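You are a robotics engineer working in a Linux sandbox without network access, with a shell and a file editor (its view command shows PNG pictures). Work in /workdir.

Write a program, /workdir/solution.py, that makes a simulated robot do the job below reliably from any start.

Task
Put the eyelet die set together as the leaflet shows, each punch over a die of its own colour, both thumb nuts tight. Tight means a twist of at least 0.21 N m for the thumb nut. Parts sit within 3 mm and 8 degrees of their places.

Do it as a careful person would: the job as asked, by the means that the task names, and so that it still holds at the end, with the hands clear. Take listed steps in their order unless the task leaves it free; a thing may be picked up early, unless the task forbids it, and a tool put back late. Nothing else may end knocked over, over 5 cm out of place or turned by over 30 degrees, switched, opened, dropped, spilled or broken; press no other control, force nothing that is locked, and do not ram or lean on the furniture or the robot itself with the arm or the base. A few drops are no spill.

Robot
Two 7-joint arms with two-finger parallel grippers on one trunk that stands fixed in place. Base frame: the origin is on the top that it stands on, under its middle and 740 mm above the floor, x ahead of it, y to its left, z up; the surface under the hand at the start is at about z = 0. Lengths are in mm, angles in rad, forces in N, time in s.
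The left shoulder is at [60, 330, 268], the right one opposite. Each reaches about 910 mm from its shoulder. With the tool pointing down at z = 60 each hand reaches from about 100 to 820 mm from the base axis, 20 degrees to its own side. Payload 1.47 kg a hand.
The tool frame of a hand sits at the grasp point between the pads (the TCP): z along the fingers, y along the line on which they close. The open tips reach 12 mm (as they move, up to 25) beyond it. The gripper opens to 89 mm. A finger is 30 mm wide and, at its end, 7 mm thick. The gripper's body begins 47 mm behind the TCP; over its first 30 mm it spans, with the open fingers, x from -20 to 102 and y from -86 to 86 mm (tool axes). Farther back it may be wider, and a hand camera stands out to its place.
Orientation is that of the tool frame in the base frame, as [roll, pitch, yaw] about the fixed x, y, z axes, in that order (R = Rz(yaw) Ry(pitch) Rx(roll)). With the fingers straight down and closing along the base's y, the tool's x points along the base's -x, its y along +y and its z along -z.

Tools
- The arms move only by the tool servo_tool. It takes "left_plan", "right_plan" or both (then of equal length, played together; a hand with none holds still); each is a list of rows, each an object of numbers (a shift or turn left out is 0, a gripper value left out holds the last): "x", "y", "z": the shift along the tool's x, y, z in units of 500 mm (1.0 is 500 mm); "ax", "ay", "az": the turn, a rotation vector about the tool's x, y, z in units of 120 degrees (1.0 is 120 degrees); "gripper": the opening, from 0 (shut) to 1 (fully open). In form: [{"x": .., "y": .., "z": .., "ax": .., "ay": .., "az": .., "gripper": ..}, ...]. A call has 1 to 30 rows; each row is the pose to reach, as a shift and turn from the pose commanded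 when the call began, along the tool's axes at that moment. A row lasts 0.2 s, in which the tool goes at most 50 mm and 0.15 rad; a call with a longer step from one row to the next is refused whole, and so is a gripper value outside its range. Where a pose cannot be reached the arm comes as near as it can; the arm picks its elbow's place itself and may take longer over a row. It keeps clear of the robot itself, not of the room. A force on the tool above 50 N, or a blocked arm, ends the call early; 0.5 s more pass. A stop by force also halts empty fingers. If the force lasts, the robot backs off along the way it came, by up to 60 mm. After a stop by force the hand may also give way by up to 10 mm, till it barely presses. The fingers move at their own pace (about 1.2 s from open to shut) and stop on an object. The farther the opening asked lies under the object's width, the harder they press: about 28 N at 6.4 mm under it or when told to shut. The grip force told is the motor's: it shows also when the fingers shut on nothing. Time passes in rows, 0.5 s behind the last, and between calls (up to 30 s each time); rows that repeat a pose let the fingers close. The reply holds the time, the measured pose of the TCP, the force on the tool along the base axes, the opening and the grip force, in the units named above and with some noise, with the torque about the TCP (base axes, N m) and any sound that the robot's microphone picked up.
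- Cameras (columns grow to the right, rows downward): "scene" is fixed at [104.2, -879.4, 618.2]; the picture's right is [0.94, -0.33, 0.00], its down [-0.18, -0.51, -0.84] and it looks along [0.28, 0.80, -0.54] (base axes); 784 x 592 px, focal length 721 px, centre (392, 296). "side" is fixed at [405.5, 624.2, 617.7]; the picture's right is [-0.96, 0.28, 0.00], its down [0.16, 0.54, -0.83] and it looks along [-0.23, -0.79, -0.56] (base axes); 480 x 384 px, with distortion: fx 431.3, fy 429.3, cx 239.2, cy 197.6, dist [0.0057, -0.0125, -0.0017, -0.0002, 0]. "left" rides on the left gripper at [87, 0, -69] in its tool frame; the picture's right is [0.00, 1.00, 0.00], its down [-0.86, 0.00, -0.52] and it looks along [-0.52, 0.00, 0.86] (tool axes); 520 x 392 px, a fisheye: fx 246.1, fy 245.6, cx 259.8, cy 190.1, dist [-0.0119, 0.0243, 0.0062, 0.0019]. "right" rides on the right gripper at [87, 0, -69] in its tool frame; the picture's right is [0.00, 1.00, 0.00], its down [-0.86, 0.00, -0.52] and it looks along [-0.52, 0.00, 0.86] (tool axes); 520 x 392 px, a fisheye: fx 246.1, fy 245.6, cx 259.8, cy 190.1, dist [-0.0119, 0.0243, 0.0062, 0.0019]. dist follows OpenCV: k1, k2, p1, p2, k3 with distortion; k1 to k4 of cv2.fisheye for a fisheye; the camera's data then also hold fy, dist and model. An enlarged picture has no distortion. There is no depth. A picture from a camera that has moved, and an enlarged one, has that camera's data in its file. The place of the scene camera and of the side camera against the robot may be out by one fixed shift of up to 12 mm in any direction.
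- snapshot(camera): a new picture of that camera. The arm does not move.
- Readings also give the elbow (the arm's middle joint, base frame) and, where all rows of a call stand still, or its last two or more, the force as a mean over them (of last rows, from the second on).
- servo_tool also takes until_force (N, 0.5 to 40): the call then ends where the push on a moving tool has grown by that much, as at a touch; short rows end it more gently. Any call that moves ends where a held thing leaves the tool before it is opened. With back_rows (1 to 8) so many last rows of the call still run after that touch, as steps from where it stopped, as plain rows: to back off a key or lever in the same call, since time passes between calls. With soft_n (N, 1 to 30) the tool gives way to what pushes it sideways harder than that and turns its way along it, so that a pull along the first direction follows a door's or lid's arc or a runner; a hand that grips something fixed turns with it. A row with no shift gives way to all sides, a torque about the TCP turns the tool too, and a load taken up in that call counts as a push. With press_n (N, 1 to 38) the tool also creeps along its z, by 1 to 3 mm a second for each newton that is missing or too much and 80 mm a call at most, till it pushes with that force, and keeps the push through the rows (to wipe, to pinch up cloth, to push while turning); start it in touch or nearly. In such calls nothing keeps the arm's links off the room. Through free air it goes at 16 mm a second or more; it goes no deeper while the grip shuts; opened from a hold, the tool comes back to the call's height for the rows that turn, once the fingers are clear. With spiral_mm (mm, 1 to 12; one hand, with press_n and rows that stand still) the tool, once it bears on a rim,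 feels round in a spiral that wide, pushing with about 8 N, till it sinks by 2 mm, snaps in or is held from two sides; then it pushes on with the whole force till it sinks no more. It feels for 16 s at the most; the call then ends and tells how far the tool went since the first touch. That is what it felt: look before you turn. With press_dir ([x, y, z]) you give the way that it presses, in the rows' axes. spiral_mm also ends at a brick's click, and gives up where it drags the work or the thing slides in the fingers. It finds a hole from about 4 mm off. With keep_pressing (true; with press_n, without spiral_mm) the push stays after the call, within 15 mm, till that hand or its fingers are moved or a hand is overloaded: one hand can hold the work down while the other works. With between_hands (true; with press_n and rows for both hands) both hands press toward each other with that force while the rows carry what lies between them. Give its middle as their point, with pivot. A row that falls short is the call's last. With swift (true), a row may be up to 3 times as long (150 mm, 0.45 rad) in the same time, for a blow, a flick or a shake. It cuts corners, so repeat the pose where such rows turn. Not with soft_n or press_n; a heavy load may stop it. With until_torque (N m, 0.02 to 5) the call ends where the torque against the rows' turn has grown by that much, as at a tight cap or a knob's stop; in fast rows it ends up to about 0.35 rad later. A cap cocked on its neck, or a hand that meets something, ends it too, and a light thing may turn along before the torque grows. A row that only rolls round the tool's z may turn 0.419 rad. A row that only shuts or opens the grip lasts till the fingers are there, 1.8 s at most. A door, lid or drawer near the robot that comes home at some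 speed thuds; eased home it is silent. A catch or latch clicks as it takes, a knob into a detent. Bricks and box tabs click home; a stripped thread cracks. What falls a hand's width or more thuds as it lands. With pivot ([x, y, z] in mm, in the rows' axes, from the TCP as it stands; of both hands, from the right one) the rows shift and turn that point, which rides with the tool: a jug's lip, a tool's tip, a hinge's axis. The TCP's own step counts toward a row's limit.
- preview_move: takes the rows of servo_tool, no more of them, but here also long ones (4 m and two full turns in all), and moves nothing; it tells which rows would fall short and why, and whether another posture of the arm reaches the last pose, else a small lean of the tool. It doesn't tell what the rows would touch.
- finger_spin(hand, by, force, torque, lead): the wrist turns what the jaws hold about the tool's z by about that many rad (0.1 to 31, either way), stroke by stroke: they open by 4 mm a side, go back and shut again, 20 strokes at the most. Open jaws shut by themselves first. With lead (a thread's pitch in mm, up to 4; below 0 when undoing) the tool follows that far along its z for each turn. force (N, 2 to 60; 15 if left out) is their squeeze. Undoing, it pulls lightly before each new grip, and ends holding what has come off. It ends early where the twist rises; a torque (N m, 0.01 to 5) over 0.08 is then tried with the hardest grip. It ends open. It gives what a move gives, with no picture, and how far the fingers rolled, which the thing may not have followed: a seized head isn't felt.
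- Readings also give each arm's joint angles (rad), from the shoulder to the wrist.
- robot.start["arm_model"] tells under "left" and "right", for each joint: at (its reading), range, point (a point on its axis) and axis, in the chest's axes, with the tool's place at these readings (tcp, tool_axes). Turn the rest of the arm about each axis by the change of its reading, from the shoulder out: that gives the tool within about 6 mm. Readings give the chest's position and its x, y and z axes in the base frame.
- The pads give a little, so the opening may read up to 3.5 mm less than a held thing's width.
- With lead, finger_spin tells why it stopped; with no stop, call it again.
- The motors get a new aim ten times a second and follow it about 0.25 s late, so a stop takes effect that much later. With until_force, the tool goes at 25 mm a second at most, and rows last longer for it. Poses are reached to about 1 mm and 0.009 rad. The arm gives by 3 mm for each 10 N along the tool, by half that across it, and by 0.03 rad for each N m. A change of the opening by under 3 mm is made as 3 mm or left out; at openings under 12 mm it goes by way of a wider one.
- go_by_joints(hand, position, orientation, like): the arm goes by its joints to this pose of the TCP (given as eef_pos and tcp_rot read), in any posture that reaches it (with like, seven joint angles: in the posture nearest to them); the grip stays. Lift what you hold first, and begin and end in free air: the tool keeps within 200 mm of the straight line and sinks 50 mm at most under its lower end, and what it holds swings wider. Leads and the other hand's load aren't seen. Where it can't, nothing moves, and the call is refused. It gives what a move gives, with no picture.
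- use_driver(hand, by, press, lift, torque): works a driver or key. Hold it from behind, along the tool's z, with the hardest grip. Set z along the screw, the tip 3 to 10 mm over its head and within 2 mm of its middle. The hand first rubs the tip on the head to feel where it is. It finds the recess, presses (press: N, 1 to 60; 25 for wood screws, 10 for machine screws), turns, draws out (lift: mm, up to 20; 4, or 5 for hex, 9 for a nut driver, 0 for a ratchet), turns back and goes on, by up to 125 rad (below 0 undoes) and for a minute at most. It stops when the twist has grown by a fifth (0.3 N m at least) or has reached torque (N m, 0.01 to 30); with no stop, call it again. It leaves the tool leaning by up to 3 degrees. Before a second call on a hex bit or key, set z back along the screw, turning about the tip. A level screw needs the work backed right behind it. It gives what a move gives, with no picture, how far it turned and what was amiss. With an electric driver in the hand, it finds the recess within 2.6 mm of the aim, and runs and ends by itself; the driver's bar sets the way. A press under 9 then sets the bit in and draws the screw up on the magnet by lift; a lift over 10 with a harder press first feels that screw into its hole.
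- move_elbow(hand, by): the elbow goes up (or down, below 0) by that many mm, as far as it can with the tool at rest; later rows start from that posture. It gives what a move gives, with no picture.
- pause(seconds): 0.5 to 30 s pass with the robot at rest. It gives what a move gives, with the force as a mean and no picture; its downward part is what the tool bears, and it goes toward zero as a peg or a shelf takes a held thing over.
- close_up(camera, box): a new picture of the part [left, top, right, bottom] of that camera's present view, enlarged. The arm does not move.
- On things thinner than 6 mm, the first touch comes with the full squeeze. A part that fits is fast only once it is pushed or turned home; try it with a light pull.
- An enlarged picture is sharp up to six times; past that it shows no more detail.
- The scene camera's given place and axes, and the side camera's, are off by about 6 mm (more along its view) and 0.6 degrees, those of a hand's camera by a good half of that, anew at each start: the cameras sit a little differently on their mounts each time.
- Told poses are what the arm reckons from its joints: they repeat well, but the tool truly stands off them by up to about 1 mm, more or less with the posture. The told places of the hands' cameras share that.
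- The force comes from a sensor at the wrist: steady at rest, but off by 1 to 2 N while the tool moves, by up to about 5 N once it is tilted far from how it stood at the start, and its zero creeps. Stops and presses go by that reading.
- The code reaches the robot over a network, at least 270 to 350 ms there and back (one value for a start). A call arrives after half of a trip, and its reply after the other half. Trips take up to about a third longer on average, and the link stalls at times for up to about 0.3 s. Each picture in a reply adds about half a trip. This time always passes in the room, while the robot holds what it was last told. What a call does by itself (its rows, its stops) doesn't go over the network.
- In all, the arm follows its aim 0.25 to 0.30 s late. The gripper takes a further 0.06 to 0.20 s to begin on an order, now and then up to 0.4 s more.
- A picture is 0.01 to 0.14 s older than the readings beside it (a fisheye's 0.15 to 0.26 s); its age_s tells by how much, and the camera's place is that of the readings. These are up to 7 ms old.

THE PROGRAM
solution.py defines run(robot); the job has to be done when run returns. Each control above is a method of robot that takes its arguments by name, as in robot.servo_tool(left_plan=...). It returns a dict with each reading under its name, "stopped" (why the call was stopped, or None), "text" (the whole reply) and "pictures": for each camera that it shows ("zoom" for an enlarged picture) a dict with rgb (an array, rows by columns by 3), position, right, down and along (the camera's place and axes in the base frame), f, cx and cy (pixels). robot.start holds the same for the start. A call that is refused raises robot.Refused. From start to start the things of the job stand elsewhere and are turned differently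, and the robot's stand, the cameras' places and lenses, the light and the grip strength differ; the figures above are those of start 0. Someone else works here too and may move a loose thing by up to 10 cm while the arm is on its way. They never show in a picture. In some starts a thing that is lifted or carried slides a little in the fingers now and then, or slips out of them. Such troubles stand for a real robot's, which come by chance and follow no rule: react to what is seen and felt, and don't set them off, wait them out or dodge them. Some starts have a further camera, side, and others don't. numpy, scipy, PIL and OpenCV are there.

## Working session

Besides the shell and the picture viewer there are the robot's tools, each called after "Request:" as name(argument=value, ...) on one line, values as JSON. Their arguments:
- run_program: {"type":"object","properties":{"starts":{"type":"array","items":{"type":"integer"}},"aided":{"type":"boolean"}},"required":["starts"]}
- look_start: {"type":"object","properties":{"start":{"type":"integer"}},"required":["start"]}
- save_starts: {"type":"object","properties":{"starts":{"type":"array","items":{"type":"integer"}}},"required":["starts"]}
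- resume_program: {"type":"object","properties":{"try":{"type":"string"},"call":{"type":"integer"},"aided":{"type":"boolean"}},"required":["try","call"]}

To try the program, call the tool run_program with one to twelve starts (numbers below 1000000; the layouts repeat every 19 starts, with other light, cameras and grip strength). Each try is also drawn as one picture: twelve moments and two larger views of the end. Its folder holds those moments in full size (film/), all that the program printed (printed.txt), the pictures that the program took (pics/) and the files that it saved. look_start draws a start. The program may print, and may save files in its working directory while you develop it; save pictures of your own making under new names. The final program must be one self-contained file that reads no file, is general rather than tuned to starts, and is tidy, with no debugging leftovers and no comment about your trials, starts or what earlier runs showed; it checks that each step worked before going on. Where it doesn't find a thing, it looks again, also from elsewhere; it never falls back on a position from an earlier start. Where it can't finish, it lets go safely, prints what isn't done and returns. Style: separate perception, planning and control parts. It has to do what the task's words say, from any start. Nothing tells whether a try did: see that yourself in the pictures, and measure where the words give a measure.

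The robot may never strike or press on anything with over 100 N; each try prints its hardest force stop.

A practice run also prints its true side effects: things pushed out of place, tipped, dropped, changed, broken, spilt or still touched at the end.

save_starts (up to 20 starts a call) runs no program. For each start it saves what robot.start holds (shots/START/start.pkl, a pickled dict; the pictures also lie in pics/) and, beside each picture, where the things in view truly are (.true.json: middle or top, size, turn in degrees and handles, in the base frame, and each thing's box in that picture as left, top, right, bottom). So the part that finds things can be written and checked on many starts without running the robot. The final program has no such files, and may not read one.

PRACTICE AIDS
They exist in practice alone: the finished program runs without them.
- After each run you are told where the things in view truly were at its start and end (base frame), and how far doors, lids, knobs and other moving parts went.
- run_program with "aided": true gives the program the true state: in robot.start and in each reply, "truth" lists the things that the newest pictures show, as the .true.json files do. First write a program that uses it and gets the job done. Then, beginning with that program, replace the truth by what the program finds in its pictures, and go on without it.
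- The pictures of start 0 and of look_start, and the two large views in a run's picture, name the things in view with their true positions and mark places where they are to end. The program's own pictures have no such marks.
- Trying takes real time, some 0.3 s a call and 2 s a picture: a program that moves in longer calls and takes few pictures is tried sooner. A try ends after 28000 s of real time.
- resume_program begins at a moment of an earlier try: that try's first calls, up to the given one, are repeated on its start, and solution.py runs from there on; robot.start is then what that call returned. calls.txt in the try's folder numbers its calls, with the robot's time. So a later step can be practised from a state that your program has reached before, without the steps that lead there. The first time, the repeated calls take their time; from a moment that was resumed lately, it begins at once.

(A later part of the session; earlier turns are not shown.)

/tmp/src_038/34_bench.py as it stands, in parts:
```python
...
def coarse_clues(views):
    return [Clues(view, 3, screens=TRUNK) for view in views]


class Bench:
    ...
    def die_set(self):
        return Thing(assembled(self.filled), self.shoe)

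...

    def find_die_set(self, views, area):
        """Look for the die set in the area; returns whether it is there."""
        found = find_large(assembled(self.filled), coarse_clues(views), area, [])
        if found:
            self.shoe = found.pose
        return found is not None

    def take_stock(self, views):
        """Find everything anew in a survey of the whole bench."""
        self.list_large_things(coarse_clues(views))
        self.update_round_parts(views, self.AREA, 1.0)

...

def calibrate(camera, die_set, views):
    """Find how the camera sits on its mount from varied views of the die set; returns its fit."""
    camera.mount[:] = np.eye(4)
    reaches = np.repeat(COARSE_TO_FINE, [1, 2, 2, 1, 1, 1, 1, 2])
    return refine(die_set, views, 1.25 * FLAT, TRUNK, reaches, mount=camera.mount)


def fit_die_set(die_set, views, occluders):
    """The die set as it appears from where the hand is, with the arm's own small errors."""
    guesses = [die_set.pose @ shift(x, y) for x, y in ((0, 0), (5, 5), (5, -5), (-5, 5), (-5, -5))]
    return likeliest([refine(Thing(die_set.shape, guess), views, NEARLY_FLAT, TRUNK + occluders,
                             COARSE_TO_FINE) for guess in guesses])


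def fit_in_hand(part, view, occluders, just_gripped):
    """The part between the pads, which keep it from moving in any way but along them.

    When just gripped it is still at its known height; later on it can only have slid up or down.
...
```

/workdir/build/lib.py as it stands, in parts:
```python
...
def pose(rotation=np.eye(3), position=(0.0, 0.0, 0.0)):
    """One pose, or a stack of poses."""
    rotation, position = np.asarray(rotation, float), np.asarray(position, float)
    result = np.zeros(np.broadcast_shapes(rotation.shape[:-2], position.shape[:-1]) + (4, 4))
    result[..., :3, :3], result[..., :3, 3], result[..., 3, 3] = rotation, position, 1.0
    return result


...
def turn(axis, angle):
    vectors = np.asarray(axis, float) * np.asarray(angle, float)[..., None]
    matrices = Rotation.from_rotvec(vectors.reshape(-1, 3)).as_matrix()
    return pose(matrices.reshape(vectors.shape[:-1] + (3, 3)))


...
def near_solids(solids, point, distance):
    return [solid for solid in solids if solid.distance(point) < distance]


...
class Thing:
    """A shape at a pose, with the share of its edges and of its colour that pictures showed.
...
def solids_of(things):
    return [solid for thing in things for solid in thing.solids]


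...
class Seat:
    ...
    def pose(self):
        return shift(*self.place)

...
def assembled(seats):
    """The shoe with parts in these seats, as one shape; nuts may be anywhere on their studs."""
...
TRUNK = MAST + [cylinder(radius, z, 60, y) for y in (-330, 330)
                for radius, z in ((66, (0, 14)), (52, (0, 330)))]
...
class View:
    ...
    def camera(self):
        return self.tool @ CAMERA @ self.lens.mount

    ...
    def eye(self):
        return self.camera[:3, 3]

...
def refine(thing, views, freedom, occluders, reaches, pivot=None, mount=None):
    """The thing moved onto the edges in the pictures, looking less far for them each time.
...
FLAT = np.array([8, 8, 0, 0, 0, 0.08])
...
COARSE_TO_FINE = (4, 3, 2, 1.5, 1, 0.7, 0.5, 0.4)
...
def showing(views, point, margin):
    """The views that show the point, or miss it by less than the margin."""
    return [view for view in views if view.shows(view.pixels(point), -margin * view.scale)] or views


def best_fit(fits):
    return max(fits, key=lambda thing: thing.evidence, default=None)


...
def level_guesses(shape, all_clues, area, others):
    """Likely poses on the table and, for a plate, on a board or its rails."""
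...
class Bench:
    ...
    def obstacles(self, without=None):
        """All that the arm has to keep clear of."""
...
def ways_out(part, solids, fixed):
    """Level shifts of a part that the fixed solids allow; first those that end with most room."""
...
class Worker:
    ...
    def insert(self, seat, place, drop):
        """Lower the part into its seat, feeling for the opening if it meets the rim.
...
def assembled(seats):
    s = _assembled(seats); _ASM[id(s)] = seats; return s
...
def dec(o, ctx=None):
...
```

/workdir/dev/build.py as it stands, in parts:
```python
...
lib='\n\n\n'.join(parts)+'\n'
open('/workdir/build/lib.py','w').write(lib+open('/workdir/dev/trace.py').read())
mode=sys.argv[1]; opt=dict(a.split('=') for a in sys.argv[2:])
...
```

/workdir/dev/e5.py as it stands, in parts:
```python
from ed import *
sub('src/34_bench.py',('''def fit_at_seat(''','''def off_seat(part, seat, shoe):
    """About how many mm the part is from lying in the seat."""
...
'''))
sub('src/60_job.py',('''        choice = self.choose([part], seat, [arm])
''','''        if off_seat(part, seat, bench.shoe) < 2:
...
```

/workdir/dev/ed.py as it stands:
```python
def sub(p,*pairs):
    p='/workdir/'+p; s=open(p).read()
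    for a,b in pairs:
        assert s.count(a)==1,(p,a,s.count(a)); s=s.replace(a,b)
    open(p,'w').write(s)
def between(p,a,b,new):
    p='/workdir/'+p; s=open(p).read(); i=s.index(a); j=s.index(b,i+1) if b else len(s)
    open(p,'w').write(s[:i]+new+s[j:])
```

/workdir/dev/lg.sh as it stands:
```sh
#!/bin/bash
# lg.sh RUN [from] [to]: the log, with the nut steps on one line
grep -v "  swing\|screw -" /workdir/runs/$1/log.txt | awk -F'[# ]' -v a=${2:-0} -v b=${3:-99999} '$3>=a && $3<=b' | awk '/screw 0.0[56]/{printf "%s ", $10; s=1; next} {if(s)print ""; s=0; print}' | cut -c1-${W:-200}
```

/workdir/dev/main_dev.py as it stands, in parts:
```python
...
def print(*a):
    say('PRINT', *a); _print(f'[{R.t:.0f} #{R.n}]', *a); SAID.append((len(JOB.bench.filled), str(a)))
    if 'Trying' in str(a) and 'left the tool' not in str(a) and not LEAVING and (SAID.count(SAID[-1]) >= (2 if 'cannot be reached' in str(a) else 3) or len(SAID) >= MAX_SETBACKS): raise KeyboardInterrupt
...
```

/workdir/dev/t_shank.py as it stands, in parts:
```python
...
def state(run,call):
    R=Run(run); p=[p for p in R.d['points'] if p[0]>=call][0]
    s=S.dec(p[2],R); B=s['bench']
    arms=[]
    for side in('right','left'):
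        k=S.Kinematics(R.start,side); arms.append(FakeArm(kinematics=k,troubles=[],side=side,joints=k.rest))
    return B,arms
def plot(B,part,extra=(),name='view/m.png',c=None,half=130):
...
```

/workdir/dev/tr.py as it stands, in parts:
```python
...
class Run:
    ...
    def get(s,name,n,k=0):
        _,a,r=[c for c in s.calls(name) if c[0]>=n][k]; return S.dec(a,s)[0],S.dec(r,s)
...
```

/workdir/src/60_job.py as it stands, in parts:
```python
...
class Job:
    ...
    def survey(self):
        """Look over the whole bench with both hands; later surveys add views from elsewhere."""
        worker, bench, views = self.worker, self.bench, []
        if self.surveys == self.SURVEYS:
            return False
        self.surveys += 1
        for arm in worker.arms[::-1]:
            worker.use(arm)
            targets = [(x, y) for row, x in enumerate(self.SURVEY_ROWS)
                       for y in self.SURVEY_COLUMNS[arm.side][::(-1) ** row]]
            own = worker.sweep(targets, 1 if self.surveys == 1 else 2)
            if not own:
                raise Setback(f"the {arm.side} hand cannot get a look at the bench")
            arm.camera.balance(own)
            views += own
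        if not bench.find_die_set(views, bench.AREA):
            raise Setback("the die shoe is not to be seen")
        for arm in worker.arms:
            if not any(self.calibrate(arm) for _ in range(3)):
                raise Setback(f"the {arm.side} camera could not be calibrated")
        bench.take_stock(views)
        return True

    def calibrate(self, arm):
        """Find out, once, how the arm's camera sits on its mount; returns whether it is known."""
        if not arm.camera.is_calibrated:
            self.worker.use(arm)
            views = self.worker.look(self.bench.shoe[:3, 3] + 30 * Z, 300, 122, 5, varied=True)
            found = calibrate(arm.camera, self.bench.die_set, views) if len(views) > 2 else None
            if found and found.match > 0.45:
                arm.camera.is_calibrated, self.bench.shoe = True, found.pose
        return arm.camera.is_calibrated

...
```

```bash
cd /workdir; W=200 dev/lg.sh 039_start61 | head -90
```

```text
[0 #0 p0] SURVEY
[87 #60 p24]   find_large die shoe[ 326.6 -104.2   60.2] tilt0.0 m0.28 t0.88 e198 | d[ 6.55 -4.23  0.25] tilt0 dyaw179.96 
[87 #60 p24]   find_die_set die shoe[ 326.6 -104.2   60.2] tilt0.0 m0.00 t0.00 e0 | d[ 6.55 -4.23  0.25] tilt0 dyaw179.96 (4s)
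[114 #72 p29]   calibrate die shoe[ 320.5 -100.9   60.2] tilt0.0 m0.50 t0.89 e1348 | d[ 0.46 -0.89  0.25] tilt0 dyaw-179.40 
[146 #87 p34]   calibrate die shoe[ 320.3 -100.9   60.3] tilt0.0 m0.54 t0.92 e1591 | d[ 0.32 -0.92  0.25] tilt0 dyaw179.93 
[146 #87 p34]   find_large tool board[343.  131.6  16.5] tilt0.0 m0.48 t0.96 e1763 (3s)
[146 #87 p34]   find_large heel board[334.3 354.5  14. ] tilt0.0 m0.59 t0.98 e1556 (2s)
[146 #87 p34]   find_large punch holder[ 267.2 -301.6   27.4] tilt0.3 m0.47 t1.00 e1117 | d[-0.76  0.42 -0.57] tilt0 dyaw0.12 (13s)
[146 #87 p34]   find_large striker plate[ 255.5 -374.9   23.7] tilt1.6 m0.48 t1.00 e1226 | d[-0.55  0.1  -1.26] tilt0 dyaw-179.93 (14s)
[146 #87 p34]   find_large edge fence[ 245.8 -436.5   28.4] tilt2.5 m0.49 t1.00 e820 | d[-0.24 -0.54 -0.62] tilt0 dyaw179.90 (12s)
[146 #87 p34]   find_large plate rack[ 256.4 -371.    10.5] tilt0.0 m0.41 t0.94 e690 (3s)
[146 #87 p34]   take_stock 2 leaflets ['tool board', 'heel board', 'plate rack'] punch holder:1117 striker plate:1226 edge fence:820 thumb nut:381 spring:374 thumb nut:331 collar:321 spring:295 hook d
[146 #87 p34] FILL edge fence 0
[146 #87 p34]   plan_move right c11 lean15 held[12.57  0.   24.69] w14 g6 p2 way2 gap+14 
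[146 #87 p34]   plan_move left NONE (2s)
[194 #98 p37]   inspect edge fence[ 244.8 -436.1   29.1] tilt0.1 m0.89 t1.00 e1080 | d[-1.19 -0.11  0.09] tilt0 dyaw-179.67 (5s)
[194 #98 p37]   plan_move right c12 lean-0 held[-10.5    0.    24.96] w14 g2 p8 way2 gap+14 
[212 #104 p39]   fit_in_hand edge fence[ 244.2 -437.4   29.2] tilt0.8 m0.87 t0.67 e154 | d[-1.84 -0.42  0.21] tilt0 dyaw-179.86 moved[0.24 0.89 0.2 ] rot0.6 
[223 #110 p40]   fit_die_set die shoe[ 321.7 -100.6   59.7] tilt0.0 m0.43 t0.86 e131 | d[ 1.69 -0.57 -0.27] tilt0 dyaw-179.53 moved[ 1.37  0.39 -0.52] 
[223 #111 p41]   fit_in_hand edge fence[ 289.8 -101.3  138.6] tilt0.1 m0.78 t1.00 e236 | d[ 0.78 -1.34 -0.44] tilt0 dyaw-179.38 moved[-0.26  0.03  0.19] rot0.3 
[230 #114 p42]   fit_die_set die shoe[ 321.7 -103.6   60.5] tilt0.0 m0.37 t0.81 e58 | d[ 1.66 -3.56  0.49] tilt0 dyaw-179.54 moved[-0.01 -2.98  0.24] 
[230 #114 p42] PRINT Trying again: the die set is not where it was
[234 #116 p42] PRINT Trying again: practice fall, it left the tool at [287.9 -91.   89. ]
[238 #118 p42] look_around [287.8 -91.1  88.7]
[250 #127 p46]   find_large edge fence[ 287.3 -100.7   28.5] tilt0.2 m0.52 t1.00 e842 | d[-0.67 -0.71  0.46] tilt0 dyaw0.61 (6s)
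[250 #127 p46] look_around [ 321.69 -100.53   60.25]
[282 #135 p50] FILL edge fence 0
[306 #139 p52]   fit_die_set die shoe[ 320.9 -100.7   61. ] tilt0.1 m0.61 t0.98 e500 | d[ 0.95 -0.66  0.98] tilt0 dyaw-179.37 moved[-0.01 -0.71  0.73] 
[306 #139 p52]   fit_at_seat edge fence[ 288.3 -101.3   29.4] tilt0.0 m0.88 t1.00 e738 | d[ 0.32 -1.26  1.35] tilt0 dyaw-179.36 at[-0.24  0.08  0.57] 
[306 #139 p52] FILL spring -75
[306 #139 p52]   plan_move right c4 lean-0 held[ 0.    0.   44.82] w27.0 g0 p0 way2 gap+14 
[306 #139 p52]   plan_move left c6 lean-0 held[ 0.    0.   44.82] w27.0 g0 p1 way2 gap+14 
[306 #139 p52]   plan_move right c4 lean-0 held[ 0.    0.   44.82] w27.0 g0 p1 way2 gap+14 
[306 #139 p52]   plan_move left c6 lean-0 held[ 0.    0.   44.82] w27.0 g0 p1 way2 gap+14 
[318 #145 p55]   inspect spring[447.6 -61.9  22. ] tilt0.0 m0.79 t1.00 e332 | d[ 0.62 -0.86  0.  ] tilt0 (4s)
[318 #145 p55]   plan_move right c4 lean-0 held[ 0.    0.   44.82] w27.0 g0 p0 way2 gap+14 
[335 #151 p57]   fit_in_hand spring[447.8 -63.1  21.5] tilt0.4 m0.82 t1.00 e105 | d[ 0.78 -2.11 -0.51] tilt0 moved[-1.77  0.7   0.09] rot0.5 
[341 #154 p58]   fit_die_set die shoe[ 319.7 -101.5   60.6] tilt0.1 m0.67 t1.00 e526 | d[-0.27 -1.47  0.6 ] tilt0 dyaw-179.45 moved[-1.1  -0.72  0.35] 
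[341 #155 p59]   fit_in_hand spring[ 325.  -175.1  154.4] tilt0.0 m0.86 t1.00 e121 | d[-0.96 -3.08 -0.65] tilt0 moved[ 0.1   0.11 -0.05] rot0.3 
[346 #158 p60]   fit_die_set die shoe[ 320.  -100.9   60.6] tilt0.1 m0.67 t1.00 e519 | d[ 0.01 -0.94  0.58] tilt0 dyaw-179.43 moved[0.32 0.56 0.33] 
[346 #159 p61]   fit_in_hand spring[ 322.1 -176.8  150.7] tilt0.1 m0.86 t1.00 e122 | d[ 0.09 -1.81 -0.32] tilt0 moved[ 0.03  0.04 -0.03] rot0.1 
[351 #161 p61]    stop: stopped in row 5 (right hand): the force on the tool changed by as much as was asked; the  [ 322.6 -174.2  163.8] F [-0.2, -0.1, -0.1] M [-0.01, 0.07, 0.01] gap 26.8 []
[353 #162 p61]    stop: stopped in row 8 (right hand): the force on the tool changed by as much as was asked; the  [ 322.8 -174.1  150.9] F [-0.4, -0.4, 1.4] M [0.02, 0.01, 0.01] gap 26.8 []
[355 #163 p61]    stop: stopped in row 3 (right hand): the force on the tool changed by as much as was asked; the  [ 323.  -174.   150.8] F [0.0, -0.3, 1.1] M [0.0, 0.04, 0.01] gap 26.8 []
[359 #166 p61]    stop: stopped in row 4 (right hand): the force on the tool changed by as much as was asked; the  [ 322.8 -175.2  151. ] F [0.1, -0.5, 1.4] M [0.02, 0.08, 0.0] gap 26.8 []
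[360 #167 p61]    stop: stopped in row 3 (right hand): the force on the tool changed by as much as was asked; the  [ 322.9 -175.1  150.8] F [0.4, -0.3, 0.8] M [-0.01, 0.13, 0.0] gap 26.8 []
[364 #170 p61]    stop: stopped in row 4 (right hand): the force on the tool changed by as much as was asked; the  [ 322.7 -173.2  150.8] F [-0.3, -0.4, 1.0] M [-0.01, 0.04, 0.0] gap 26.8 []
[365 #171 p61]    stop: stopped in row 2 (right hand): the force on the tool changed by as much as was asked; the  [ 322.7 -173.2  150.8] F [0.1, -0.3, 0.9] M [-0.02, 0.09, 0.0] gap 26.8 []
[369 #174 p61]    stop: stopped in row 3 (right hand): the force on the tool changed by as much as was asked; the  [ 323.  -174.6  150.7] F [-0.3, -0.1, 0.4] M [-0.03, 0.08, 0.0] gap 26.8 []
[370 #175 p61]    stop: stopped in row 2 (right hand): the force on the tool changed by as much as was asked; the  [ 322.9 -174.6  150.7] F [-0.3, -0.2, 0.5] M [0.0, 0.04, 0.0] gap 26.8 []
[374 #178 p61]    stop: stopped in row 4 (right hand): the force on the tool changed by as much as was asked; the  [ 322.2 -174.1  150.6] F [-0.3, -0.1, 1.3] M [-0.03, 0.04, 0.0] gap 26.8 []
[375 #179 p61]    stop: stopped in row 3 (right hand): the force on the tool changed by as much as was asked; the  [ 322.5 -173.9  150.5] F [-0.4, -0.4, 1.3] M [0.01, 0.01, 0.0] gap 26.8 []
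[379 #182 p61]    stop: stopped in row 4 (right hand): the force on the tool changed by as much as was asked; the  [ 322.6 -176.1  150.6] F [-0.2, 0.0, 0.9] M [-0.01, 0.01, 0.01] gap 26.8 []
[380 #183 p61]    stop: stopped in row 3 (right hand): the force on the tool changed by as much as was asked; the  [ 322.7 -176.   150.6] F [0.2, 0.2, 1.2] M [-0.05, 0.04, 0.0] gap 26.8 []
[384 #186 p61]    stop: stopped in row 4 (right hand): the force on the tool changed by as much as was asked; the  [ 323.  -172.5  150.4] F [-1.1, -0.7, 0.6] M [-0.01, 0.04, 0.01] gap 26.8 []
[386 #187 p61]    stop: stopped in row 2 (right hand): the force on the tool changed by as much as was asked; the  [ 323.1 -172.4  150.4] F [-0.6, -0.1, 0.3] M [-0.03, 0.02, 0.0] gap 26.8 []
[390 #190 p61]    stop: stopped in row 3 (right hand): the force on the tool changed by as much as was asked; the  [ 323.3 -174.6  150.4] F [-3.4, -1.8, 1.6] M [-0.02, 0.12, 0.01] gap 26.8 []
[391 #191 p61]    stop: stopped in row 3 (right hand): the force on the tool changed by as much as was asked; the  [ 323.4 -174.2  150.1] F [-3.6, -0.9, 0.9] M [-0.03, 0.08, 0.0] gap 26.4 []
[395 #194 p61]    stop: stopped in row 5 (right hand): the force on the tool changed by as much as was asked; the  [ 320.  -173.   146.8] F [-1.8, 0.0, 1.1] M [-0.02, 0.11, -0.01] gap 26.4 []
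[396 #195 p61]    stop: stopped in row 3 (right hand): the force on the tool changed by as much as was asked; the  [ 319.8 -173.1  146.3] F [-1.3, 0.5, 1.1] M [-0.02, 0.04, -0.01] gap 26.4 []
[402 #200 p61]    stop: stopped in row 3 (right hand): the force on the tool changed by as much as was asked; the  [ 322.1 -177.2  149.6] F [-0.5, -0.2, 1.2] M [-0.02, 0.0, 0.01] gap 26.0 []
[406 #203 p61]    stop: stopped in row 3 (right hand): the force on the tool changed by as much as was asked; the  [ 323.1 -171.4  149.5] F [-2.4, -1.3, 1.2] M [-0.08, 0.05, 0.0] gap 26.0 []
[408 #204 p61]    stop: stopped in row 2 (right hand): the force on the tool changed by as much as was asked; the  [ 323.1 -171.3  149.5] F [-2.6, -1.5, 1.1] M [-0.05, 0.03, 0.0] gap 26.0 []
[410 #206 p61] PRINT Trying again: the spring does not go in
[413 #209 p62]   fit_in_hand spring[ 322.8 -176.6  156.1] tilt0.2 m0.85 t1.00 e119 | d[ 0.75 -1.58  0.07] tilt1 moved[-0.87  0.05 -1.59] rot0.4 
[429 #214 p62] FILL spring -75
[435 #218 p64]   fit_die_set die shoe[ 319.9 -100.7   61.3] tilt0.1 m0.55 t0.94 e431 | d[-1.13 -0.73  1.31] tilt0 dyaw-179.29 moved[-0.17  0.16  1.06] 
[435 #218 p64]   fit_at_seat spring[ 323.9 -175.8   43.2] tilt1.3 m0.11 t0.00 e-118 | d[ 126.85 -144.83   21.17] tilt0 at[-0.25 -1.03  0.2 ] 
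[435 #218 p64]   plan_move right c4 lean-0 held[ 0.    0.   44.82] w27.0 g0 p1 way2 gap+14 
[435 #218 p64]   plan_move left c6 lean-0 held[ 0.    0.   44.82] w27.0 g0 p1 way2 gap+14 
[435 #218 p64]   plan_move right c4 lean-0 held[ 0.    0.   44.82] w27.0 g0 p1 way2 gap+14 
[435 #218 p64]   plan_move left c6 lean-0 held[ 0.    0.   44.82] w27.0 g0 p1 way2 gap+14 
[446 #224 p67]   inspect spring[197.6 -32.   22. ] tilt0.0 m0.87 t1.00 e382 | d[ 0.64 -0.97  0.  ] tilt0 (3s)
[446 #224 p67]   plan_move right c4 lean-0 held[ 0.    0.   44.82] w27.0 g0 p0 way2 gap+14 
[462 #230 p69]   fit_in_hand spring[198.7 -31.1  22. ] tilt0.4 m0.80 t1.00 e111 | d[ 1.72 -0.15 -0.01] tilt0 moved[-0.18  0.72  0.39] rot0.5 
[468 #233 p70]   fit_die_set die shoe[ 320.5 -101.1   60. ] tilt0.1 m0.64 t0.98 e466 | d[-0.52 -1.13  0.05] tilt0 dyaw-179.49 moved[ 0.43 -0.2  -0.2 ] 
[468 #234 p71]   fit_in_hand spring[ 323.9 -176.1  153.4] tilt0.1 m0.86 t1.00 e120 | d[ 0.93 -2.06 -0.55] tilt0 moved[-0.15  0.06  0.15] rot0.1 
[472 #237 p72]   fit_die_set die shoe[ 320.5 -100.8   60. ] tilt0.1 m0.63 t1.00 e472 | d[-0.47 -0.76  0.04] tilt0 dyaw-179.44 moved[ 0.05  0.34 -0.21] 
[472 #238 p73]   fit_in_hand spring[ 323.2 -176.   150.1] tilt0.2 m0.85 t1.00 e118 | d[ 1.17 -1.   -0.91] tilt0 moved[-0.05  0.01  0.06] rot0.1 
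[477 #240 p73]    stop: stopped in row 9 (right hand): the force on the tool changed by as much as was asked; the  [ 323.1 -176.1  151.6] F [-0.3, -0.3, 1.1] M [0.02, 0.04, 0.01] gap 26.4 []
[478 #241 p73]    stop: stopped in row 3 (right hand): the force on the tool changed by as much as was asked; the  [ 323.4 -176.   151.1] F [0.1, -0.1, 0.1] M [0.0, 0.04, 0.0] gap 26.4 []
[483 #244 p73]    stop: stopped in row 4 (right hand): the force on the tool changed by as much as was asked; the  [ 323.3 -177.8  151.1] F [-0.9, -0.5, 1.3] M [0.02, 0.02, 0.0] gap 26.0 []
[484 #245 p73]    stop: stopped in row 3 (right hand): the force on the tool changed by as much as was asked; the  [ 323.3 -177.8  151. ] F [-0.6, -0.3, 0.5] M [-0.01, -0.01, 0.01] gap 26.0 []
[488 #248 p73]    stop: stopped in row 3 (right hand): the force on the tool changed by as much as was asked; the  [ 322.5 -175.2  150.9] F [0.1, -0.3, 0.9] M [0.01, 0.03, 0.0] gap 26.0 []
[489 #249 p73]    stop: stopped in row 3 (right hand): the force on the tool changed by as much as was asked; the  [ 322.4 -175.3  150.9] F [-0.1, 0.2, 0.8] M [0.0, -0.01, 0.0] gap 26.0 []
[493 #252 p73]    stop: stopped in row 4 (right hand): the force on the tool changed by as much as was asked; the  [ 323.6 -176.7  150.9] F [-1.1, -0.2, 1.0] M [0.0, 0.02, 0.01] gap 26.0 []
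[494 #253 p73]    stop: stopped in row 2 (right hand): the force on the tool changed by as much as was asked; the  [ 323.7 -176.6  150.9] F [-1.0, -0.3, 1.8] M [-0.01, 0.02, 0.01] gap 26.0 []
[498 #256 p73]    stop: stopped in row 4 (right hand): the force on the tool changed by as much as was asked; the  [ 322.8 -177.1  150.9] F [-0.3, -0.4, 1.6] M [-0.01, 0.03, 0.0] gap 26.0 []
[499 #257 p73]    stop: stopped in row 3 (right hand): the force on the tool changed by as much as was asked; the  [ 323.  -176.9  150.9] F [-0.2, -0.2, 1.1] M [0.03, -0.03, 0.0] gap 26.0 []
[503 #260 p73]    stop: stopped in row 3 (right hand): the force on the tool changed by as much as was asked; the  [ 323.6 -178.   150.6] F [-2.4, 1.5, 1.6] M [0.08, 0.08, 0.01] gap 26.0 []
```

```bash
cd /workdir; for d in runs/03[4-9]_*; do echo "$(basename $d) $(grep -m2 -E 'find_die_set|die shoe is not' $d/log.txt | grep -oE 'dyaw[-0-9.]+|False' | tr '\n' ' ') $(grep -m1 'find_large die shoe' $d/log.txt | grep -oE ' m[0-9.]+ t[0-9.]+ e[0-9-]+') | $(grep -E ' calibrate' $d/log.txt | grep -oE ' m[0-9.]+|dyaw[-0-9.]+' | tr '\n' ' ')"; done; W=170 dev/lg.sh 039_start58 | head -12
```

```text
034_start19   | 
034_start22   | 
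034_start24   | 
034_start25 dyaw0.32   |  m0.68 dyaw-0.81  m0.80 dyaw-0.74 
034_start26   | 
034_start27 dyaw-0.54   |  m0.78 dyaw0.12  m0.78 dyaw0.08 
034_start29 dyaw0.11   |  m0.73 dyaw0.14  m0.71 dyaw0.20 
034_start30 dyaw-1.68   |  m0.80 dyaw-0.39  m0.77 dyaw-0.34 
034_start31   | 
034_start33   | 
034_start34   | 
034_start37   | 
035_start30 dyaw-0.52   | 
036_start38 dyaw0.11   |  m0.74 dyaw0.46  m0.68 dyaw0.51 
036_start41 dyaw0.67 dyaw0.27   |  m0.73 dyaw0.30  m0.82 dyaw0.42 
036_start43 dyaw0.77   |  m0.82 dyaw-0.08  m0.66 dyaw0.26 
036_start45 dyaw-0.12   |  m0.77 dyaw-0.39  m0.79 dyaw-0.30 
036_start49 dyaw-0.42   |  m0.74 dyaw-0.44  m0.67 dyaw-0.71 
037_start50 dyaw-0.22   |  m0.79 dyaw0.02  m0.78 dyaw0.18 
037_start52 dyaw0.16   |  m0.81 dyaw-0.21  m0.65 dyaw-0.31 
037_start53 dyaw0.62   |  m0.74 dyaw0.40  m0.80 dyaw0.12 
037_start60 dyaw0.66   |  m0.68 dyaw0.64  m0.79 dyaw0.38 
037_start68 dyaw-0.66   |  m0.84 dyaw-0.42  m0.75 dyaw-0.62 
038_start56 dyaw-0.16   m0.42 t0.86 e893 |  m0.73 dyaw-0.04  m0.79 dyaw0.00 
038_start57 dyaw0.44   m0.66 t0.85 e1791 |  m0.71 dyaw0.67  m0.62 dyaw0.24 
038_start58 dyaw0.73   m0.29 t0.86 e197 |  m0.71 dyaw0.10  m0.72 dyaw0.23 
038_start59 dyaw0.16   m0.34 t0.89 e459 |  m0.80 dyaw-0.11  m0.70 dyaw-0.23 
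038_start61 dyaw0.42   m0.34 t0.87 e458 |  m0.70 dyaw-0.13  m0.83 dyaw0.11 
039_start56 dyaw-0.92   m0.32 t0.86 e374 |  m0.72 dyaw0.06  m0.84 dyaw-0.04 
039_start57 dyaw0.31   m0.64 t0.86 e1721 |  m0.69 dyaw0.60  m0.59 dyaw-0.10 
039_start58 False   m0.27 t0.87 e185 |  m0.73 dyaw0.21  m0.69 dyaw0.41 
039_start59 dyaw-179.63   m0.30 t0.91 e316 |  m0.48 dyaw179.91  m0.56 dyaw-179.99 
039_start61 dyaw179.96   m0.28 t0.88 e198 |  m0.50 dyaw-179.40  m0.54 dyaw179.93 
[0 #0 p0] SURVEY
[93 #62 p24]   find_large None 
[93 #62 p24]   find_die_set False (5s)
[93 #62 p24] PRINT Trying again: the die shoe is not to be seen
[93 #62 p24] SURVEY
[266 #168 p72]   find_large die shoe[ 308.2 -189.    60.2] tilt0.0 m0.27 t0.87 e185 | d[-1.76 -1.    0.25] tilt0 dyaw0.44 (4s)
[266 #168 p72]   find_die_set die shoe[ 308.2 -189.    60.2] tilt0.0 m0.00 t0.00 e0 | d[-1.76 -1.    0.25] tilt0 dyaw0.44 (12s)
[295 #179 p75]   elbow [ 0.73 -1.18  0.77  2.88  0.11  1.25  0.59] -> [ 0.9  -1.06  0.62  2.88 -0.07  1.25  0.77] tool moved [-0.6 -0.2  0.4] t: 294.6
left_eef_pos: [270.4, 750.1, 310.0]
[312 #186 p77]   calibrate die shoe[ 310.3 -187.8   60.2] tilt0.0 m0.73 t0.85 e2422 | d[0.28 0.21 0.25] tilt0 dyaw0.21 
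[360 #210 p82]   calibrate die shoe[ 310.5 -186.8   60.2] tilt0.0 m0.69 t0.90 e2371 | d[0.47 1.17 0.25] tilt0 dyaw0.41 
[360 #210 p82]   find_large tool board[342.   32.3  16.5] tilt0.0 m0.58 t0.93 e5510 (7s)
```

```bash
cd /workdir; cat dev/tr.py; cat > /tmp/e.py <<'E'
import sys; sys.path.insert(0,'/workdir/dev')
from ed import *
P='src/34_bench.py'
between(P,"    def find_die_set(self, views, area):","    def take_stock(",'''    def find_die_set(self, views):
        """Find roughly where the die set is, which raw cameras can tell; returns whether it is."""
        shape = assembled(self.filled)
        found = best_fit(refine(Thing(shape, guess @ turn(Z, angle)),
                                showing(views, guess[:3, 3], 0.8 * shape.reach), FLAT, TRUNK,
                                (6, 5, 4, 3, 2.5, 2))
                         for guess in level_guesses(shape, coarse_clues(views), self.AREA, [])
                         for angle in (0, np.pi))
        if found is None or found.match < 0.35:
            return False
        self.shoe = found.pose
        return True

''')
between(P,"def calibrate(","def fit_die_set(",'''def calibrate(camera, die_set, views):
    """Find how the camera sits on its mount from varied views of the die set; returns its fit.

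    These are the first close views, so they also settle which way round the shoe stands.
    """
    reaches, mounts = np.repeat(COARSE_TO_FINE, [1, 2, 2, 1, 1, 1, 1, 2]), {}
    for angle in (0, np.pi):
        camera.mount[:] = np.eye(4)
        guess = Thing(die_set.shape, die_set.pose @ turn(Z, angle))
        fit = refine(guess, views, 1.25 * FLAT, TRUNK, reaches, mount=camera.mount)
        mounts[fit] = camera.mount.copy()
    best = best_fit(mounts)
    camera.mount[:] = mounts[best]
    return best


''')
sub('src/60_job.py',("bench.find_die_set(views, bench.AREA)","bench.find_die_set(views)"),("found.match > 0.45:\n                arm.camera","found.match > 0.5:\n                arm.camera"))
E
python3 /tmp/e.py; python3 dev/build.py lib; cat > dev/t_first.py <<'E'
from tr import *
import glob,os,time
runs=[os.path.basename(d) for d in sorted(glob.glob('/workdir/runs/03[4-9]_*')) if os.path.exists(d+'/rec.pkl')]
for run in runs[int(sys.argv[1])::2]:
    R=Run(run); T=R.d['trace']
    F=[t for t in T if t[0]=='find_die_set']; C=[t for t in T if t[0]=='calibrate']
    if not F or not C: continue
    truth=[t for t in R.start.get('truth',[]) if t['name']=='die shoe']
    if not truth: continue
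    truth=truth[0]
    def err(p): return f"d{(p[:2,3]-truth['centre'][:2]).round(1)} y{(np.degrees(np.arctan2(p[1,0],p[0,0]))-truth['yaw']+180)%360-180:.1f}"
    (B,views,*_),_=S.dec(F[0][2],R); t0=time.time()
    ev=[]; bf=S.best_fit
    def spy(f): f=list(f); ev[:]=f; return bf(f)
    S.best_fit=spy; ok=B.find_die_set(views)
    out=f"{run} {ok} "+' '.join(f'{f.match:.2f}/{f.evidence:.0f}' for f in ev)+' '+(err(B.shoe) if ok else '')+f' {time.time()-t0:.0f}s'
    for c in C[:2]:
        (cam,ds,vs),_=S.dec(c[2],R)
        for v in vs: v.lens=cam
        f=S.calibrate(cam,B.die_set if ok else ds,vs); B.shoe=f.pose
        out+=' | '+' '.join(f'{f.match:.2f}' for f in ev)+' '+err(f.pose)
    S.best_fit=bf; print(out,flush=True)
E
cd dev; time ./par.sh t_first.py 0 1
```

```text
"""load a traced run"""
from data import *
import time
class Run:
    def __init__(s,name):
        s.f=glob.glob(f'/workdir/runs/{name}*')[0] if '_' not in name else f'/workdir/runs/{name}'
        s.d=pickle.load(open(s.f+'/rec.pkl','rb')); s.start=s.d['start']; s.log={l[0]:l for l in s.d['log']}
        s.files=sorted(glob.glob(s.f+'/pics/*_zoom.png'),key=lambda p:int(p.split('/')[-1].split('_')[0]))
    def image(s,i): return cv2.imread(s.files[i])[:,:,::-1].copy()
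    def calls(s,name): return [(n,a,r) for k,n,a,r in s.d['trace'] if k==name]
    def get(s,name,n,k=0):
        _,a,r=[c for c in s.calls(name) if c[0]>=n][k]; return S.dec(a,s)[0],S.dec(r,s)
    def truth(s,n): return [l for l in s.d['log'] if l[0]<=n and l[1]=='close_up'][-1][3].get('truth',[])
034_start29 True 0.60/1885 0.69/2277 0.38/510 0.43/718 0.40/484 0.39/424 d[-5.1 -0.4] y0.0 6s | 0.73 0.49 d[ 0.2 -0.3] y0.1 | 0.71 0.46 d[-0.3  0.2] y0.2
036_start41 True 0.66/2010 0.78/2546 0.50/958 0.56/1233 0.45/716 0.51/1044 d[-3.8 -0.9] y0.5 6s | 0.73 0.36 d[1.4 0.2] y0.3 | 0.82 0.55 d[0.3 0.5] y0.4
036_start45 True 0.75/2548 0.59/1830 0.41/473 0.46/692 0.40/673 0.47/970 d[-2.8  1.5] y-0.0 6s | 0.77 0.52 d[0.3 0.2] y-0.4 | 0.79 0.54 d[-0.4  0.7] y-0.3
037_start50 True 0.80/2777 0.65/2074 0.47/895 0.53/1305 0.44/765 0.54/1293 d[ 0.6 -1.7] y-0.2 6s | 0.79 0.53 d[-0.4  0.2] y0.0 | 0.78 0.53 d[-0.1 -0.5] y0.2
037_start53 True 0.53/1503 0.70/2257 0.39/479 0.45/762 0.40/287 0.39/261 d[0.2 1.5] y0.7 6s | 0.74 0.53 d[-0.1 -0.7] y0.4 | 0.80 0.53 d[-0.5 -0.5] y0.1
037_start68 True 0.67/2254 0.80/2877 0.46/862 0.53/1169 0.49/1038 0.42/583 d[ 1.2 -1.3] y-0.6 5s | 0.84 0.58 d[-0.4 -0. ] y-0.4 | 0.75 0.51 d[-0.7  0.4] y-0.6
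038_start57 True 0.90/2955 0.73/2282 0.49/892 0.58/1263 0.45/805 0.56/1270 d[ 0.8 -2.8] y0.3 5s | 0.71 0.49 d[-1.3  0.3] y0.7 | 0.62 0.49 d[-0.1  0.6] y0.2
038_start59 True 0.65/1826 0.54/1354 0.31/31 0.32/42 0.33/284 0.33/270 d[-4.8  0.6] y0.5 6s | 0.80 0.31 d[ 0.5 -0.2] y-0.1 | 0.70 0.48 d[0.6 0.4] y-0.2
039_start56 True 0.59/1951 0.68/2353 0.46/877 0.47/1001 0.40/300 0.39/231 d[0.2 4.3] y-0.2 6s | 0.72 0.50 d[0.  0.2] y0.1 | 0.84 0.56 d[ 0.4 -0.8] y-0.0
039_start58 True 0.49/1311 0.56/1599 0.36/393 0.39/541 0.36/422 0.40/549 d[-2.3 -0.2] y-0.2 6s | 0.73 0.49 d[0.3 0.2] y0.2 | 0.69 0.49 d[0.5 1.2] y0.4
039_start61 True 0.55/1589 0.63/1920 0.41/613 0.42/631 0.42/673 0.37/480 d[ 5.3 -3.7] y-0.3 6s | 0.74 0.50 d[ 0.5 -0.8] y0.0 | 0.80 0.54 d[ 0.2 -1. ] y0.1
034_start25 True 0.56/1734 0.60/1897 0.34/330 0.38/520 0.29/64 0.30/28 d[-2.8  4.8] y0.6 6s | 0.68 0.47 d[-0.7 -0.5] y-0.8 | 0.80 0.59 d[0.1 0.6] y-0.7
034_start27 True 0.68/2010 0.58/1572 0.44/721 0.40/515 0.46/759 0.50/943 d[2.  5.7] y-0.3 5s | 0.78 0.51 d[1.1 0.7] y0.1 | 0.78 0.50 d[-0.1  0.3] y0.1
034_start30 True 0.67/2245 0.57/1763 0.35/416 0.42/745 0.39/508 0.40/541 d[ 2.7 -5.2] y-1.4 6s | 0.80 0.55 d[ 0.  -0.9] y-0.4 | 0.77 0.53 d[ 0.9 -1.7] y-0.3
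036_start38 True 0.86/2819 0.71/2196 0.47/814 0.56/1143 0.43/696 0.53/1168 d[-1.8 -1.2] y0.2 5s | 0.74 0.54 d[-0.3  0.4] y0.5 | 0.68 0.50 d[ 0.5 -0.1] y0.5
036_start43 True 0.62/1715 0.72/2075 0.44/653 0.39/548 0.37/344 0.41/452 d[-3.1  2.8] y0.1 5s | 0.82 0.56 d[0.  0.4] y-0.1 | 0.66 0.43 d[-0.  -0.6] y0.3
036_start49 True 0.61/1881 0.54/1517 0.38/475 0.43/708 0.46/3 0.46/7 d[-0.7 -5.4] y-0.4 5s | 0.74 0.51 d[-0.1 -1. ] y-0.4 | 0.67 0.43 d[-0.6 -0.5] y-0.7
037_start52 True 0.58/1852 0.72/2503 0.41/592 0.47/995 0.37/379 0.36/332 d[-4.1  1.1] y0.2 5s | 0.81 0.52 d[-0.2  0.4] y-0.2 | 0.65 0.40 d[0.  0.2] y-0.3
037_start60 True 0.55/1423 0.60/1636 0.43/629 0.45/741 0.34/273 0.39/467 d[ 3.7 -0.5] y0.3 6s | 0.68 0.41 d[ 0.6 -0.5] y0.6 | 0.79 0.35 d[0.1 0.6] y0.4
038_start56 True 0.72/2576 0.62/2068 0.47/986 0.49/1080 0.40/573 0.40/570 d[-0.   4.3] y-0.1 6s | 0.73 0.49 d[0.1 0.6] y-0.0 | 0.79 0.53 d[ 0.3 -0.8] y0.0
038_start58 True 0.51/1336 0.58/1637 0.39/576 0.41/684 0.35/62 0.35/36 d[-2.2 -2. ] y0.3 6s | 0.71 0.46 d[0.1 0.3] y0.1 | 0.72 0.49 d[0.3 0.8] y0.2
038_start61 True 0.56/1640 0.65/2031 0.41/583 0.41/585 0.44/768 0.38/488 d[ 4.6 -4. ] y-0.0 6s | 0.70 0.48 d[ 0.5 -0.8] y-0.1 | 0.83 0.55 d[ 0.5 -1.2] y0.1
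039_start57 True 0.89/2942 0.73/2288 0.49/919 0.58/1238 0.45/813 0.56/1260 d[ 1.  -2.9] y0.3 5s | 0.69 0.48 d[-1.3  0.2] y0.6 | 0.59 0.47 d[-0.8  1.2] y-0.1
039_start59 True 0.63/1716 0.55/1394 0.30/-18 0.30/-20 0.32/108 0.33/144 d[-4.8  1.1] y0.9 5s | 0.78 0.29 d[ 0.2 -0.1] y-0.2 | 0.80 0.56 d[ 0.1 -0.1] y-0.4
real	1m31.726s
user	2m48.668s
sys	0m1.456s
```

```bash
cd /workdir; W=170 dev/lg.sh 039_start56 | grep -vE "stop:|fit_die_set" | sed -n 14,200p | cut -c1-165 | grep -vE "spring" | head -90; cd dev; python3 - <<'E'
from t_shank import *
B,arms=state('039_start56',420); part=[p for p in B.parts if p.kind is S.STRIKER][0]
plot(B,part,half=190); print(part.centre,part.pose[:3,:3])
solids=S.near_solids(B.obstacles(without=part),part.centre,400); fixed=S.TRUNK+S.solids_of(x for x in B.standing if x is not part)
print([w.round() for w in S.ways_out(part,solids,fixed)[:8]])
E
```

```text
[142 #88 p34]   plan_move right c5 lean-0 held[ 0.    0.   24.96] w14 g0 p2 way2 gap+14 
[142 #88 p34]   plan_move left NONE (3s)
[190 #98 p37]   inspect edge fence[ 316.6 -377.3   29.2] tilt0.0 m0.93 t1.00 e1023 | d[0.6  0.73 0.17] tilt0 dyaw179.73 (5s)
[190 #98 p37]   plan_move right c5 lean-0 held[ 0.    0.   24.96] w14 g0 p2 way2 gap+14 
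[208 #104 p39]   fit_in_hand edge fence[ 316.3 -378.2   29.1] tilt0.5 m0.79 t0.94 e228 | d[ 0.34 -0.18  0.11] tilt0 dyaw179.79 moved[-0.05  0.4   0.13] rot0.5 
[214 #106 p39] PRINT Trying again: practice fall, it left the tool at [ 350.  -262.   173.7]
[216 #107 p39] look_around [ 350.  -262.2  173.6]
[228 #116 p43]   find_large toppled fence[ 332.8 -359.5   20.7] tilt4.0 m0.72 t0.97 e647 | d[ 0.79 -0.51 -4.34] tilt91 dyaw179.71 (2s)
[228 #116 p43] FILL edge fence 0
[252 #120 p45]   fit_at_seat edge fence[305.7 -56.5  37.3] tilt0.9 m0.18 t0.00 e-422 | d[-26.35 302.51  12.33] tilt91 dyaw89.00 at[-0.03  0.4   8.97] 
[252 #120 p45]   plan_move right NONE 
[252 #120 p45]   plan_move left NONE 
[252 #120 p45]   plan_move right NONE (9s)
[252 #120 p45]   plan_move left NONE (10s)
[252 #120 p45]   plan_move right c29 lean45 held[-14.25   0.    54.64] w16 g21 p4 way2 gap+8 REST[ 369.05 -139.05   55.  ] tilt90 (22s)
[252 #120 p45]   plan_move left NONE (46s)
[293 #126 p48]   inspect toppled fence[ 330.8 -357.9   22.4] tilt8.6 m0.64 t1.00 e750 | d[-1.23  1.15 -2.64] tilt91 dyaw-179.66 (4s)
[293 #126 p48]   plan_move right NONE 
[293 #126 p48]   plan_move right NONE (10s)
[293 #126 p48]   plan_move right c18 lean45 held[15.45  0.   26.64] w16 g10 p3 way2 gap+8 REST[ 369.05 -139.05   55.  ] tilt90 (22s)
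[335 #132 p50]   fit_in_hand toppled fence[ 329.8 -359.1   22.7] tilt10.3 m0.80 t1.00 e172 | d[-2.22  0.92 -2.32] tilt90 dyaw-179.53 moved[-0.4   0.   -0.28] rot1.8 
[339 #134 p51]   fit_in_hand toppled fence[ 329.9 -359.8  149.7] tilt10.0 m0.90 t1.00 e184 | d[-1.12  0.16 -1.28] tilt90 dyaw-179.49 moved[-0.12 -0.   -0.33] rot0.3 
[358 #139 p51] look_around [304.75 -56.28  28.  ]
[368 #148 p55] FILL edge fence 0
[368 #148 p55]   plan_move right NONE 
[368 #148 p55]   plan_move left NONE 
[368 #148 p55]   plan_move right NONE (5s)
[368 #148 p55]   plan_move left c39 lean45 held[12.66  0.   18.62] w14 g7 p14 way2 gap+14 REST[182. -16.   0.] tilt0 (4s)
[418 #161 p58]   inspect edge fence[ 375.9 -147.3   55.1] tilt90.1 m0.92 t1.00 e619 | d[-0.14 -1.29  0.07] tilt90 dyaw19.59 (2s)
[418 #161 p58]   plan_move left NONE 
[418 #161 p58]   plan_move left c38 lean45 held[12.66  0.   18.62] w14 g7 p14 way2 gap+14 REST[182. -16.   0.] tilt0 (3s)
[443 #168 p60]   fit_in_hand edge fence[ 375.4 -146.5   54.7] tilt89.6 m0.89 t1.00 e167 | d[ 0.43 -0.54 -0.31] tilt90 dyaw97.23 moved[-0.27 -0.   -0.15] rot0.7 
[447 #170 p61]   fit_in_hand edge fence[ 375.7 -146.3  187. ] tilt89.6 m0.92 t1.00 e168 | d[-0.29 -0.26  0.03] tilt90 dyaw94.88 moved[-0.26 -0.    0.23] rot0.0 
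[468 #176 p61] FILL edge fence 0
[468 #176 p61]   plan_move right c5 lean-0 held[ 0.    0.   27.96] w14 g2 p1 way2 gap+14 
[468 #176 p61]   plan_move left c3 lean-0 held[ 0.    0.   27.96] w14 g2 p1 way2 gap+14 
[479 #182 p64]   inspect edge fence[182.4 -17.4   7.5] tilt0.1 m0.88 t1.00 e979 (2s)
[479 #182 p64]   plan_move left c3 lean-0 held[ 0.    0.   27.96] w14 g2 p0 way2 gap+14 
[493 #188 p66]   fit_in_hand edge fence[182.3 -17.    7.1] tilt0.3 m0.84 t0.96 e251 | d[ 0.28 -0.03 -0.87] tilt180 dyaw179.57 moved[-0.17  0.2   0.2 ] rot0.3 
[498 #190 p66] PRINT Trying again: practice fall, it left the tool at [305.1 -58.3 158.6]
[500 #191 p66] look_around [305.  -58.2 158.6]
[509 #199 p70]   find_large edge fence[186.2 -40.2   7.6] tilt5.8 m0.84 t1.00 e1199 | d[ 1.18 -1.22 -0.36] tilt0 dyaw-179.62 (2s)
[509 #199 p70] FILL edge fence 0
[536 #203 p72]   fit_at_seat edge fence[305.8 -57.7  28.3] tilt0.6 m0.04 t0.00 e-504 | d[120.78 -18.72  20.26] tilt0 dyaw172.02 at[-0.13  0.13 -0.3 ] 
[536 #203 p72]   plan_move right c7 lean-0 held[ 0.    0.   29.66] w14 g4 p2 way2 gap+14 
[536 #203 p72]   plan_move left c5 lean-0 held[ 0.    0.   29.66] w14 g4 p1 way2 gap+14 
[546 #209 p75]   inspect edge fence[186.  -39.9   8. ] tilt0.1 m0.83 t1.00 e980 | d[ 1.02 -0.89  0.04] tilt0 dyaw0.32 (4s)
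[546 #209 p75]   plan_move left c3 lean-0 held[ 0.    0.   27.96] w14 g2 p0 way2 gap+14 
[564 #215 p77]   fit_in_hand edge fence[185.4 -40.1   7.9] tilt0.5 m0.81 t0.95 e246 | d[ 0.43 -1.13 -0.08] tilt0 dyaw-179.78 moved[0.22 0.22 0.52] rot0.2 
[569 #219 p79]   fit_in_hand edge fence[305.9 -56.9 139.2] tilt0.4 m0.86 t1.00 e274 | d[-0.1   0.07 -0.81] tilt0 dyaw179.55 moved[-0.49  0.    0.63] rot0.4 
[576 #223 p81]   fit_in_hand edge fence[304.8 -57.5  46.3] tilt0.2 m0.83 t0.99 e264 | d[-0.2   0.49 -1.72] tilt0 dyaw179.81 moved[-0.17 -0.01  0.21] rot0.1 
[581 #225 p81]   insert drop 0.3 at[0.01 0.44 0.49] F[ 0.  -0.1 -0.2] 
[590 #231 p83]   fit_at_seat edge fence[305.  -58.2  28.6] tilt0.7 m0.92 t1.00 e691 | d[ 0.05 -1.15  0.64] tilt0 dyaw179.99 at[ 0.35  0.43 -0.01] 
[590 #231 p83] look_around [304.96 -57.93  28.  ]
[600 #239 p87]   plan_move right c6 lean-0 held[ 0.    0.   44.82] w27.0 g0 p1 way2 gap+14 
[600 #239 p87]   plan_move left c4 lean-0 held[ 0.    0.   44.82] w27.0 g0 p0 way2 gap+14 
[600 #239 p87]   plan_move right c6 lean-0 held[ 0.    0.   44.82] w27.0 g0 p1 way2 gap+14 
[600 #239 p87]   plan_move left c4 lean-0 held[ 0.    0.   44.82] w27.0 g0 p0 way2 gap+14 
[631 #245 p90]   plan_move left c4 lean-0 held[ 0.    0.   44.82] w27.0 g0 p0 way2 gap+14 
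[671 #262 p96]   insert drop 16.0 at[-0.88 -0.53 16.57] F[ 0.  -0.3 -0.5] 
[680 #268 p98]   plan_move right c5 lean-0 held[ 0.    0.   44.82] w27.0 g0 p1 way2 gap+14 
[680 #268 p98]   plan_move left c4 lean-0 held[ 0.    0.   44.82] w27.0 g0 p0 way2 gap+14 
[693 #274 p101]   plan_move left c4 lean-0 held[ 0.    0.   44.82] w27.0 g0 p0 way2 gap+14 
[731 #291 p107]   insert drop 16.0 at[-0.23  0.27 16.77] F[ 0.2  0.  -0.3] 
[739 #297 p109] FILL punch holder 0
[739 #297 p109]   plan_move right c4 lean-0 held[ 0.    0.   22.67] w42 g0 p2 way2 gap+14 
[739 #297 p109]   plan_move left c5 lean-0 held[ 0.    0.   22.67] w42 g0 p1 way2 gap+14 
[749 #303 p112]   inspect punch holder[ 305.3 -243.2   28.9] tilt0.0 m0.91 t1.00 e1778 | d[ 0.34 -1.2   0.92] tilt0 dyaw-0.29 (2s)
[749 #303 p112]   plan_move left c4 lean-0 held[ 0.    0.   22.67] w42 g0 p1 way2 gap+14 
[766 #309 p114]   fit_in_hand punch holder[ 305.2 -243.1   27.7] tilt0.2 m0.95 t1.00 e420 | d[ 0.24 -1.14 -0.27] tilt0 dyaw-0.35 moved[-0.35  0.21  0.69] rot0.3 
[772 #311 p114] PRINT Trying again: practice fall, it left the tool at [ 297.5 -154.4  165.7]
[774 #312 p114] look_around [ 297.6 -154.6  165.6]
[783 #320 p118]   find_large punch holder[ 296.1 -185.9    6. ] tilt0.6 m0.89 t1.00 e2217 | d[ 0.14 -0.91 -0.99] tilt0 dyaw0.35 (2s)
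[783 #320 p118] FILL punch holder 0
[811 #324 p120]   fit_at_seat punch holder[271.  -58.  104.4] tilt1.0 m0.30 t0.07 e-323 | d[-25.01 126.98  97.39] tilt0 dyaw81.93 at[ 0.33  0.95 33.97] 
[811 #324 p120]   plan_move right NONE 
[811 #324 p120]   plan_move left NONE 
[811 #324 p120]   plan_move right c23 lean-0 held[-49.     0.    27.37] w42 g17 p4 way2 gap+8 REST[438.  96.   0.] tilt0 
[811 #324 p120]   plan_move left c21 lean-0 held[-49.     0.    27.37] w42 g17 p3 way2 gap+8 REST[438.  96.   0.] tilt0 
[823 #330 p123]   inspect punch holder[ 296.1 -185.2    7.6] tilt0.1 m0.83 t1.00 e1497 | d[ 0.14 -0.24  0.65] tilt0 dyaw0.53 (4s)
[823 #330 p123]   plan_move left NONE 
[823 #330 p123]   plan_move left c20 lean-0 held[-52.5    0.    25.67] w42 g16 p3 way2 gap+8 REST[438.  96.   0.] tilt0 (2s)
[844 #336 p125]   fit_in_hand punch holder[ 296.6 -186.1    6.9] tilt0.2 m0.94 t1.00 e297 | d[ 0.57 -1.05 -0.1 ] tilt0 dyaw-0.43 moved[-0.07  0.07  0.92] rot0.1 
[847 #338 p126]   fit_in_hand punch holder[ 296.5 -185.3  139. ] tilt0.2 m0.93 t1.00 e299 | d[ 0.51 -0.26  0.04] tilt0 dyaw-0.31 moved[-0.13 -0.    0.  ] rot0.2 
[864 #343 p126] look_around [270.04 -57.76  71.  ]
[873 #351 p130] FILL punch holder 0
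[873 #351 p130]   plan_move right c6 lean-0 held[ 0.    0.   25.67] w42 g2 p3 way2 gap+14 
[873 #351 p130]   plan_move left c4 lean-0 held[ 0.    0.   25.67] w42 g2 p1 way2 gap+14 
[901 #357 p133]   inspect punch holder[437.9  96.5   5.9] tilt0.1 m0.77 t1.00 e1433 | d[-0.13 -0.54 -1.14] tilt0 dyaw-0.22 (2s)
[901 #357 p133]   plan_move left c5 lean-0 held[ 0.    0.   27.37] w42 g3 p1 way2 gap+14 
[389.21 -60.96   3.21] [[-0.23 -0.97 -0.03]
 [ 0.97 -0.23 -0.01]
 [ 0.   -0.03  1.  ]]
[array([-11., -41.,   0.]), array([ 11., -41.,   0.]), array([-7., 27.,  0.]), array([-14.,  24.,   0.]), array([-14., -24.,   0.]), array([ -7., -27.,   0.]), array([ -0., -28.,   0.]), array([ -0., -42.,   0.])]
```

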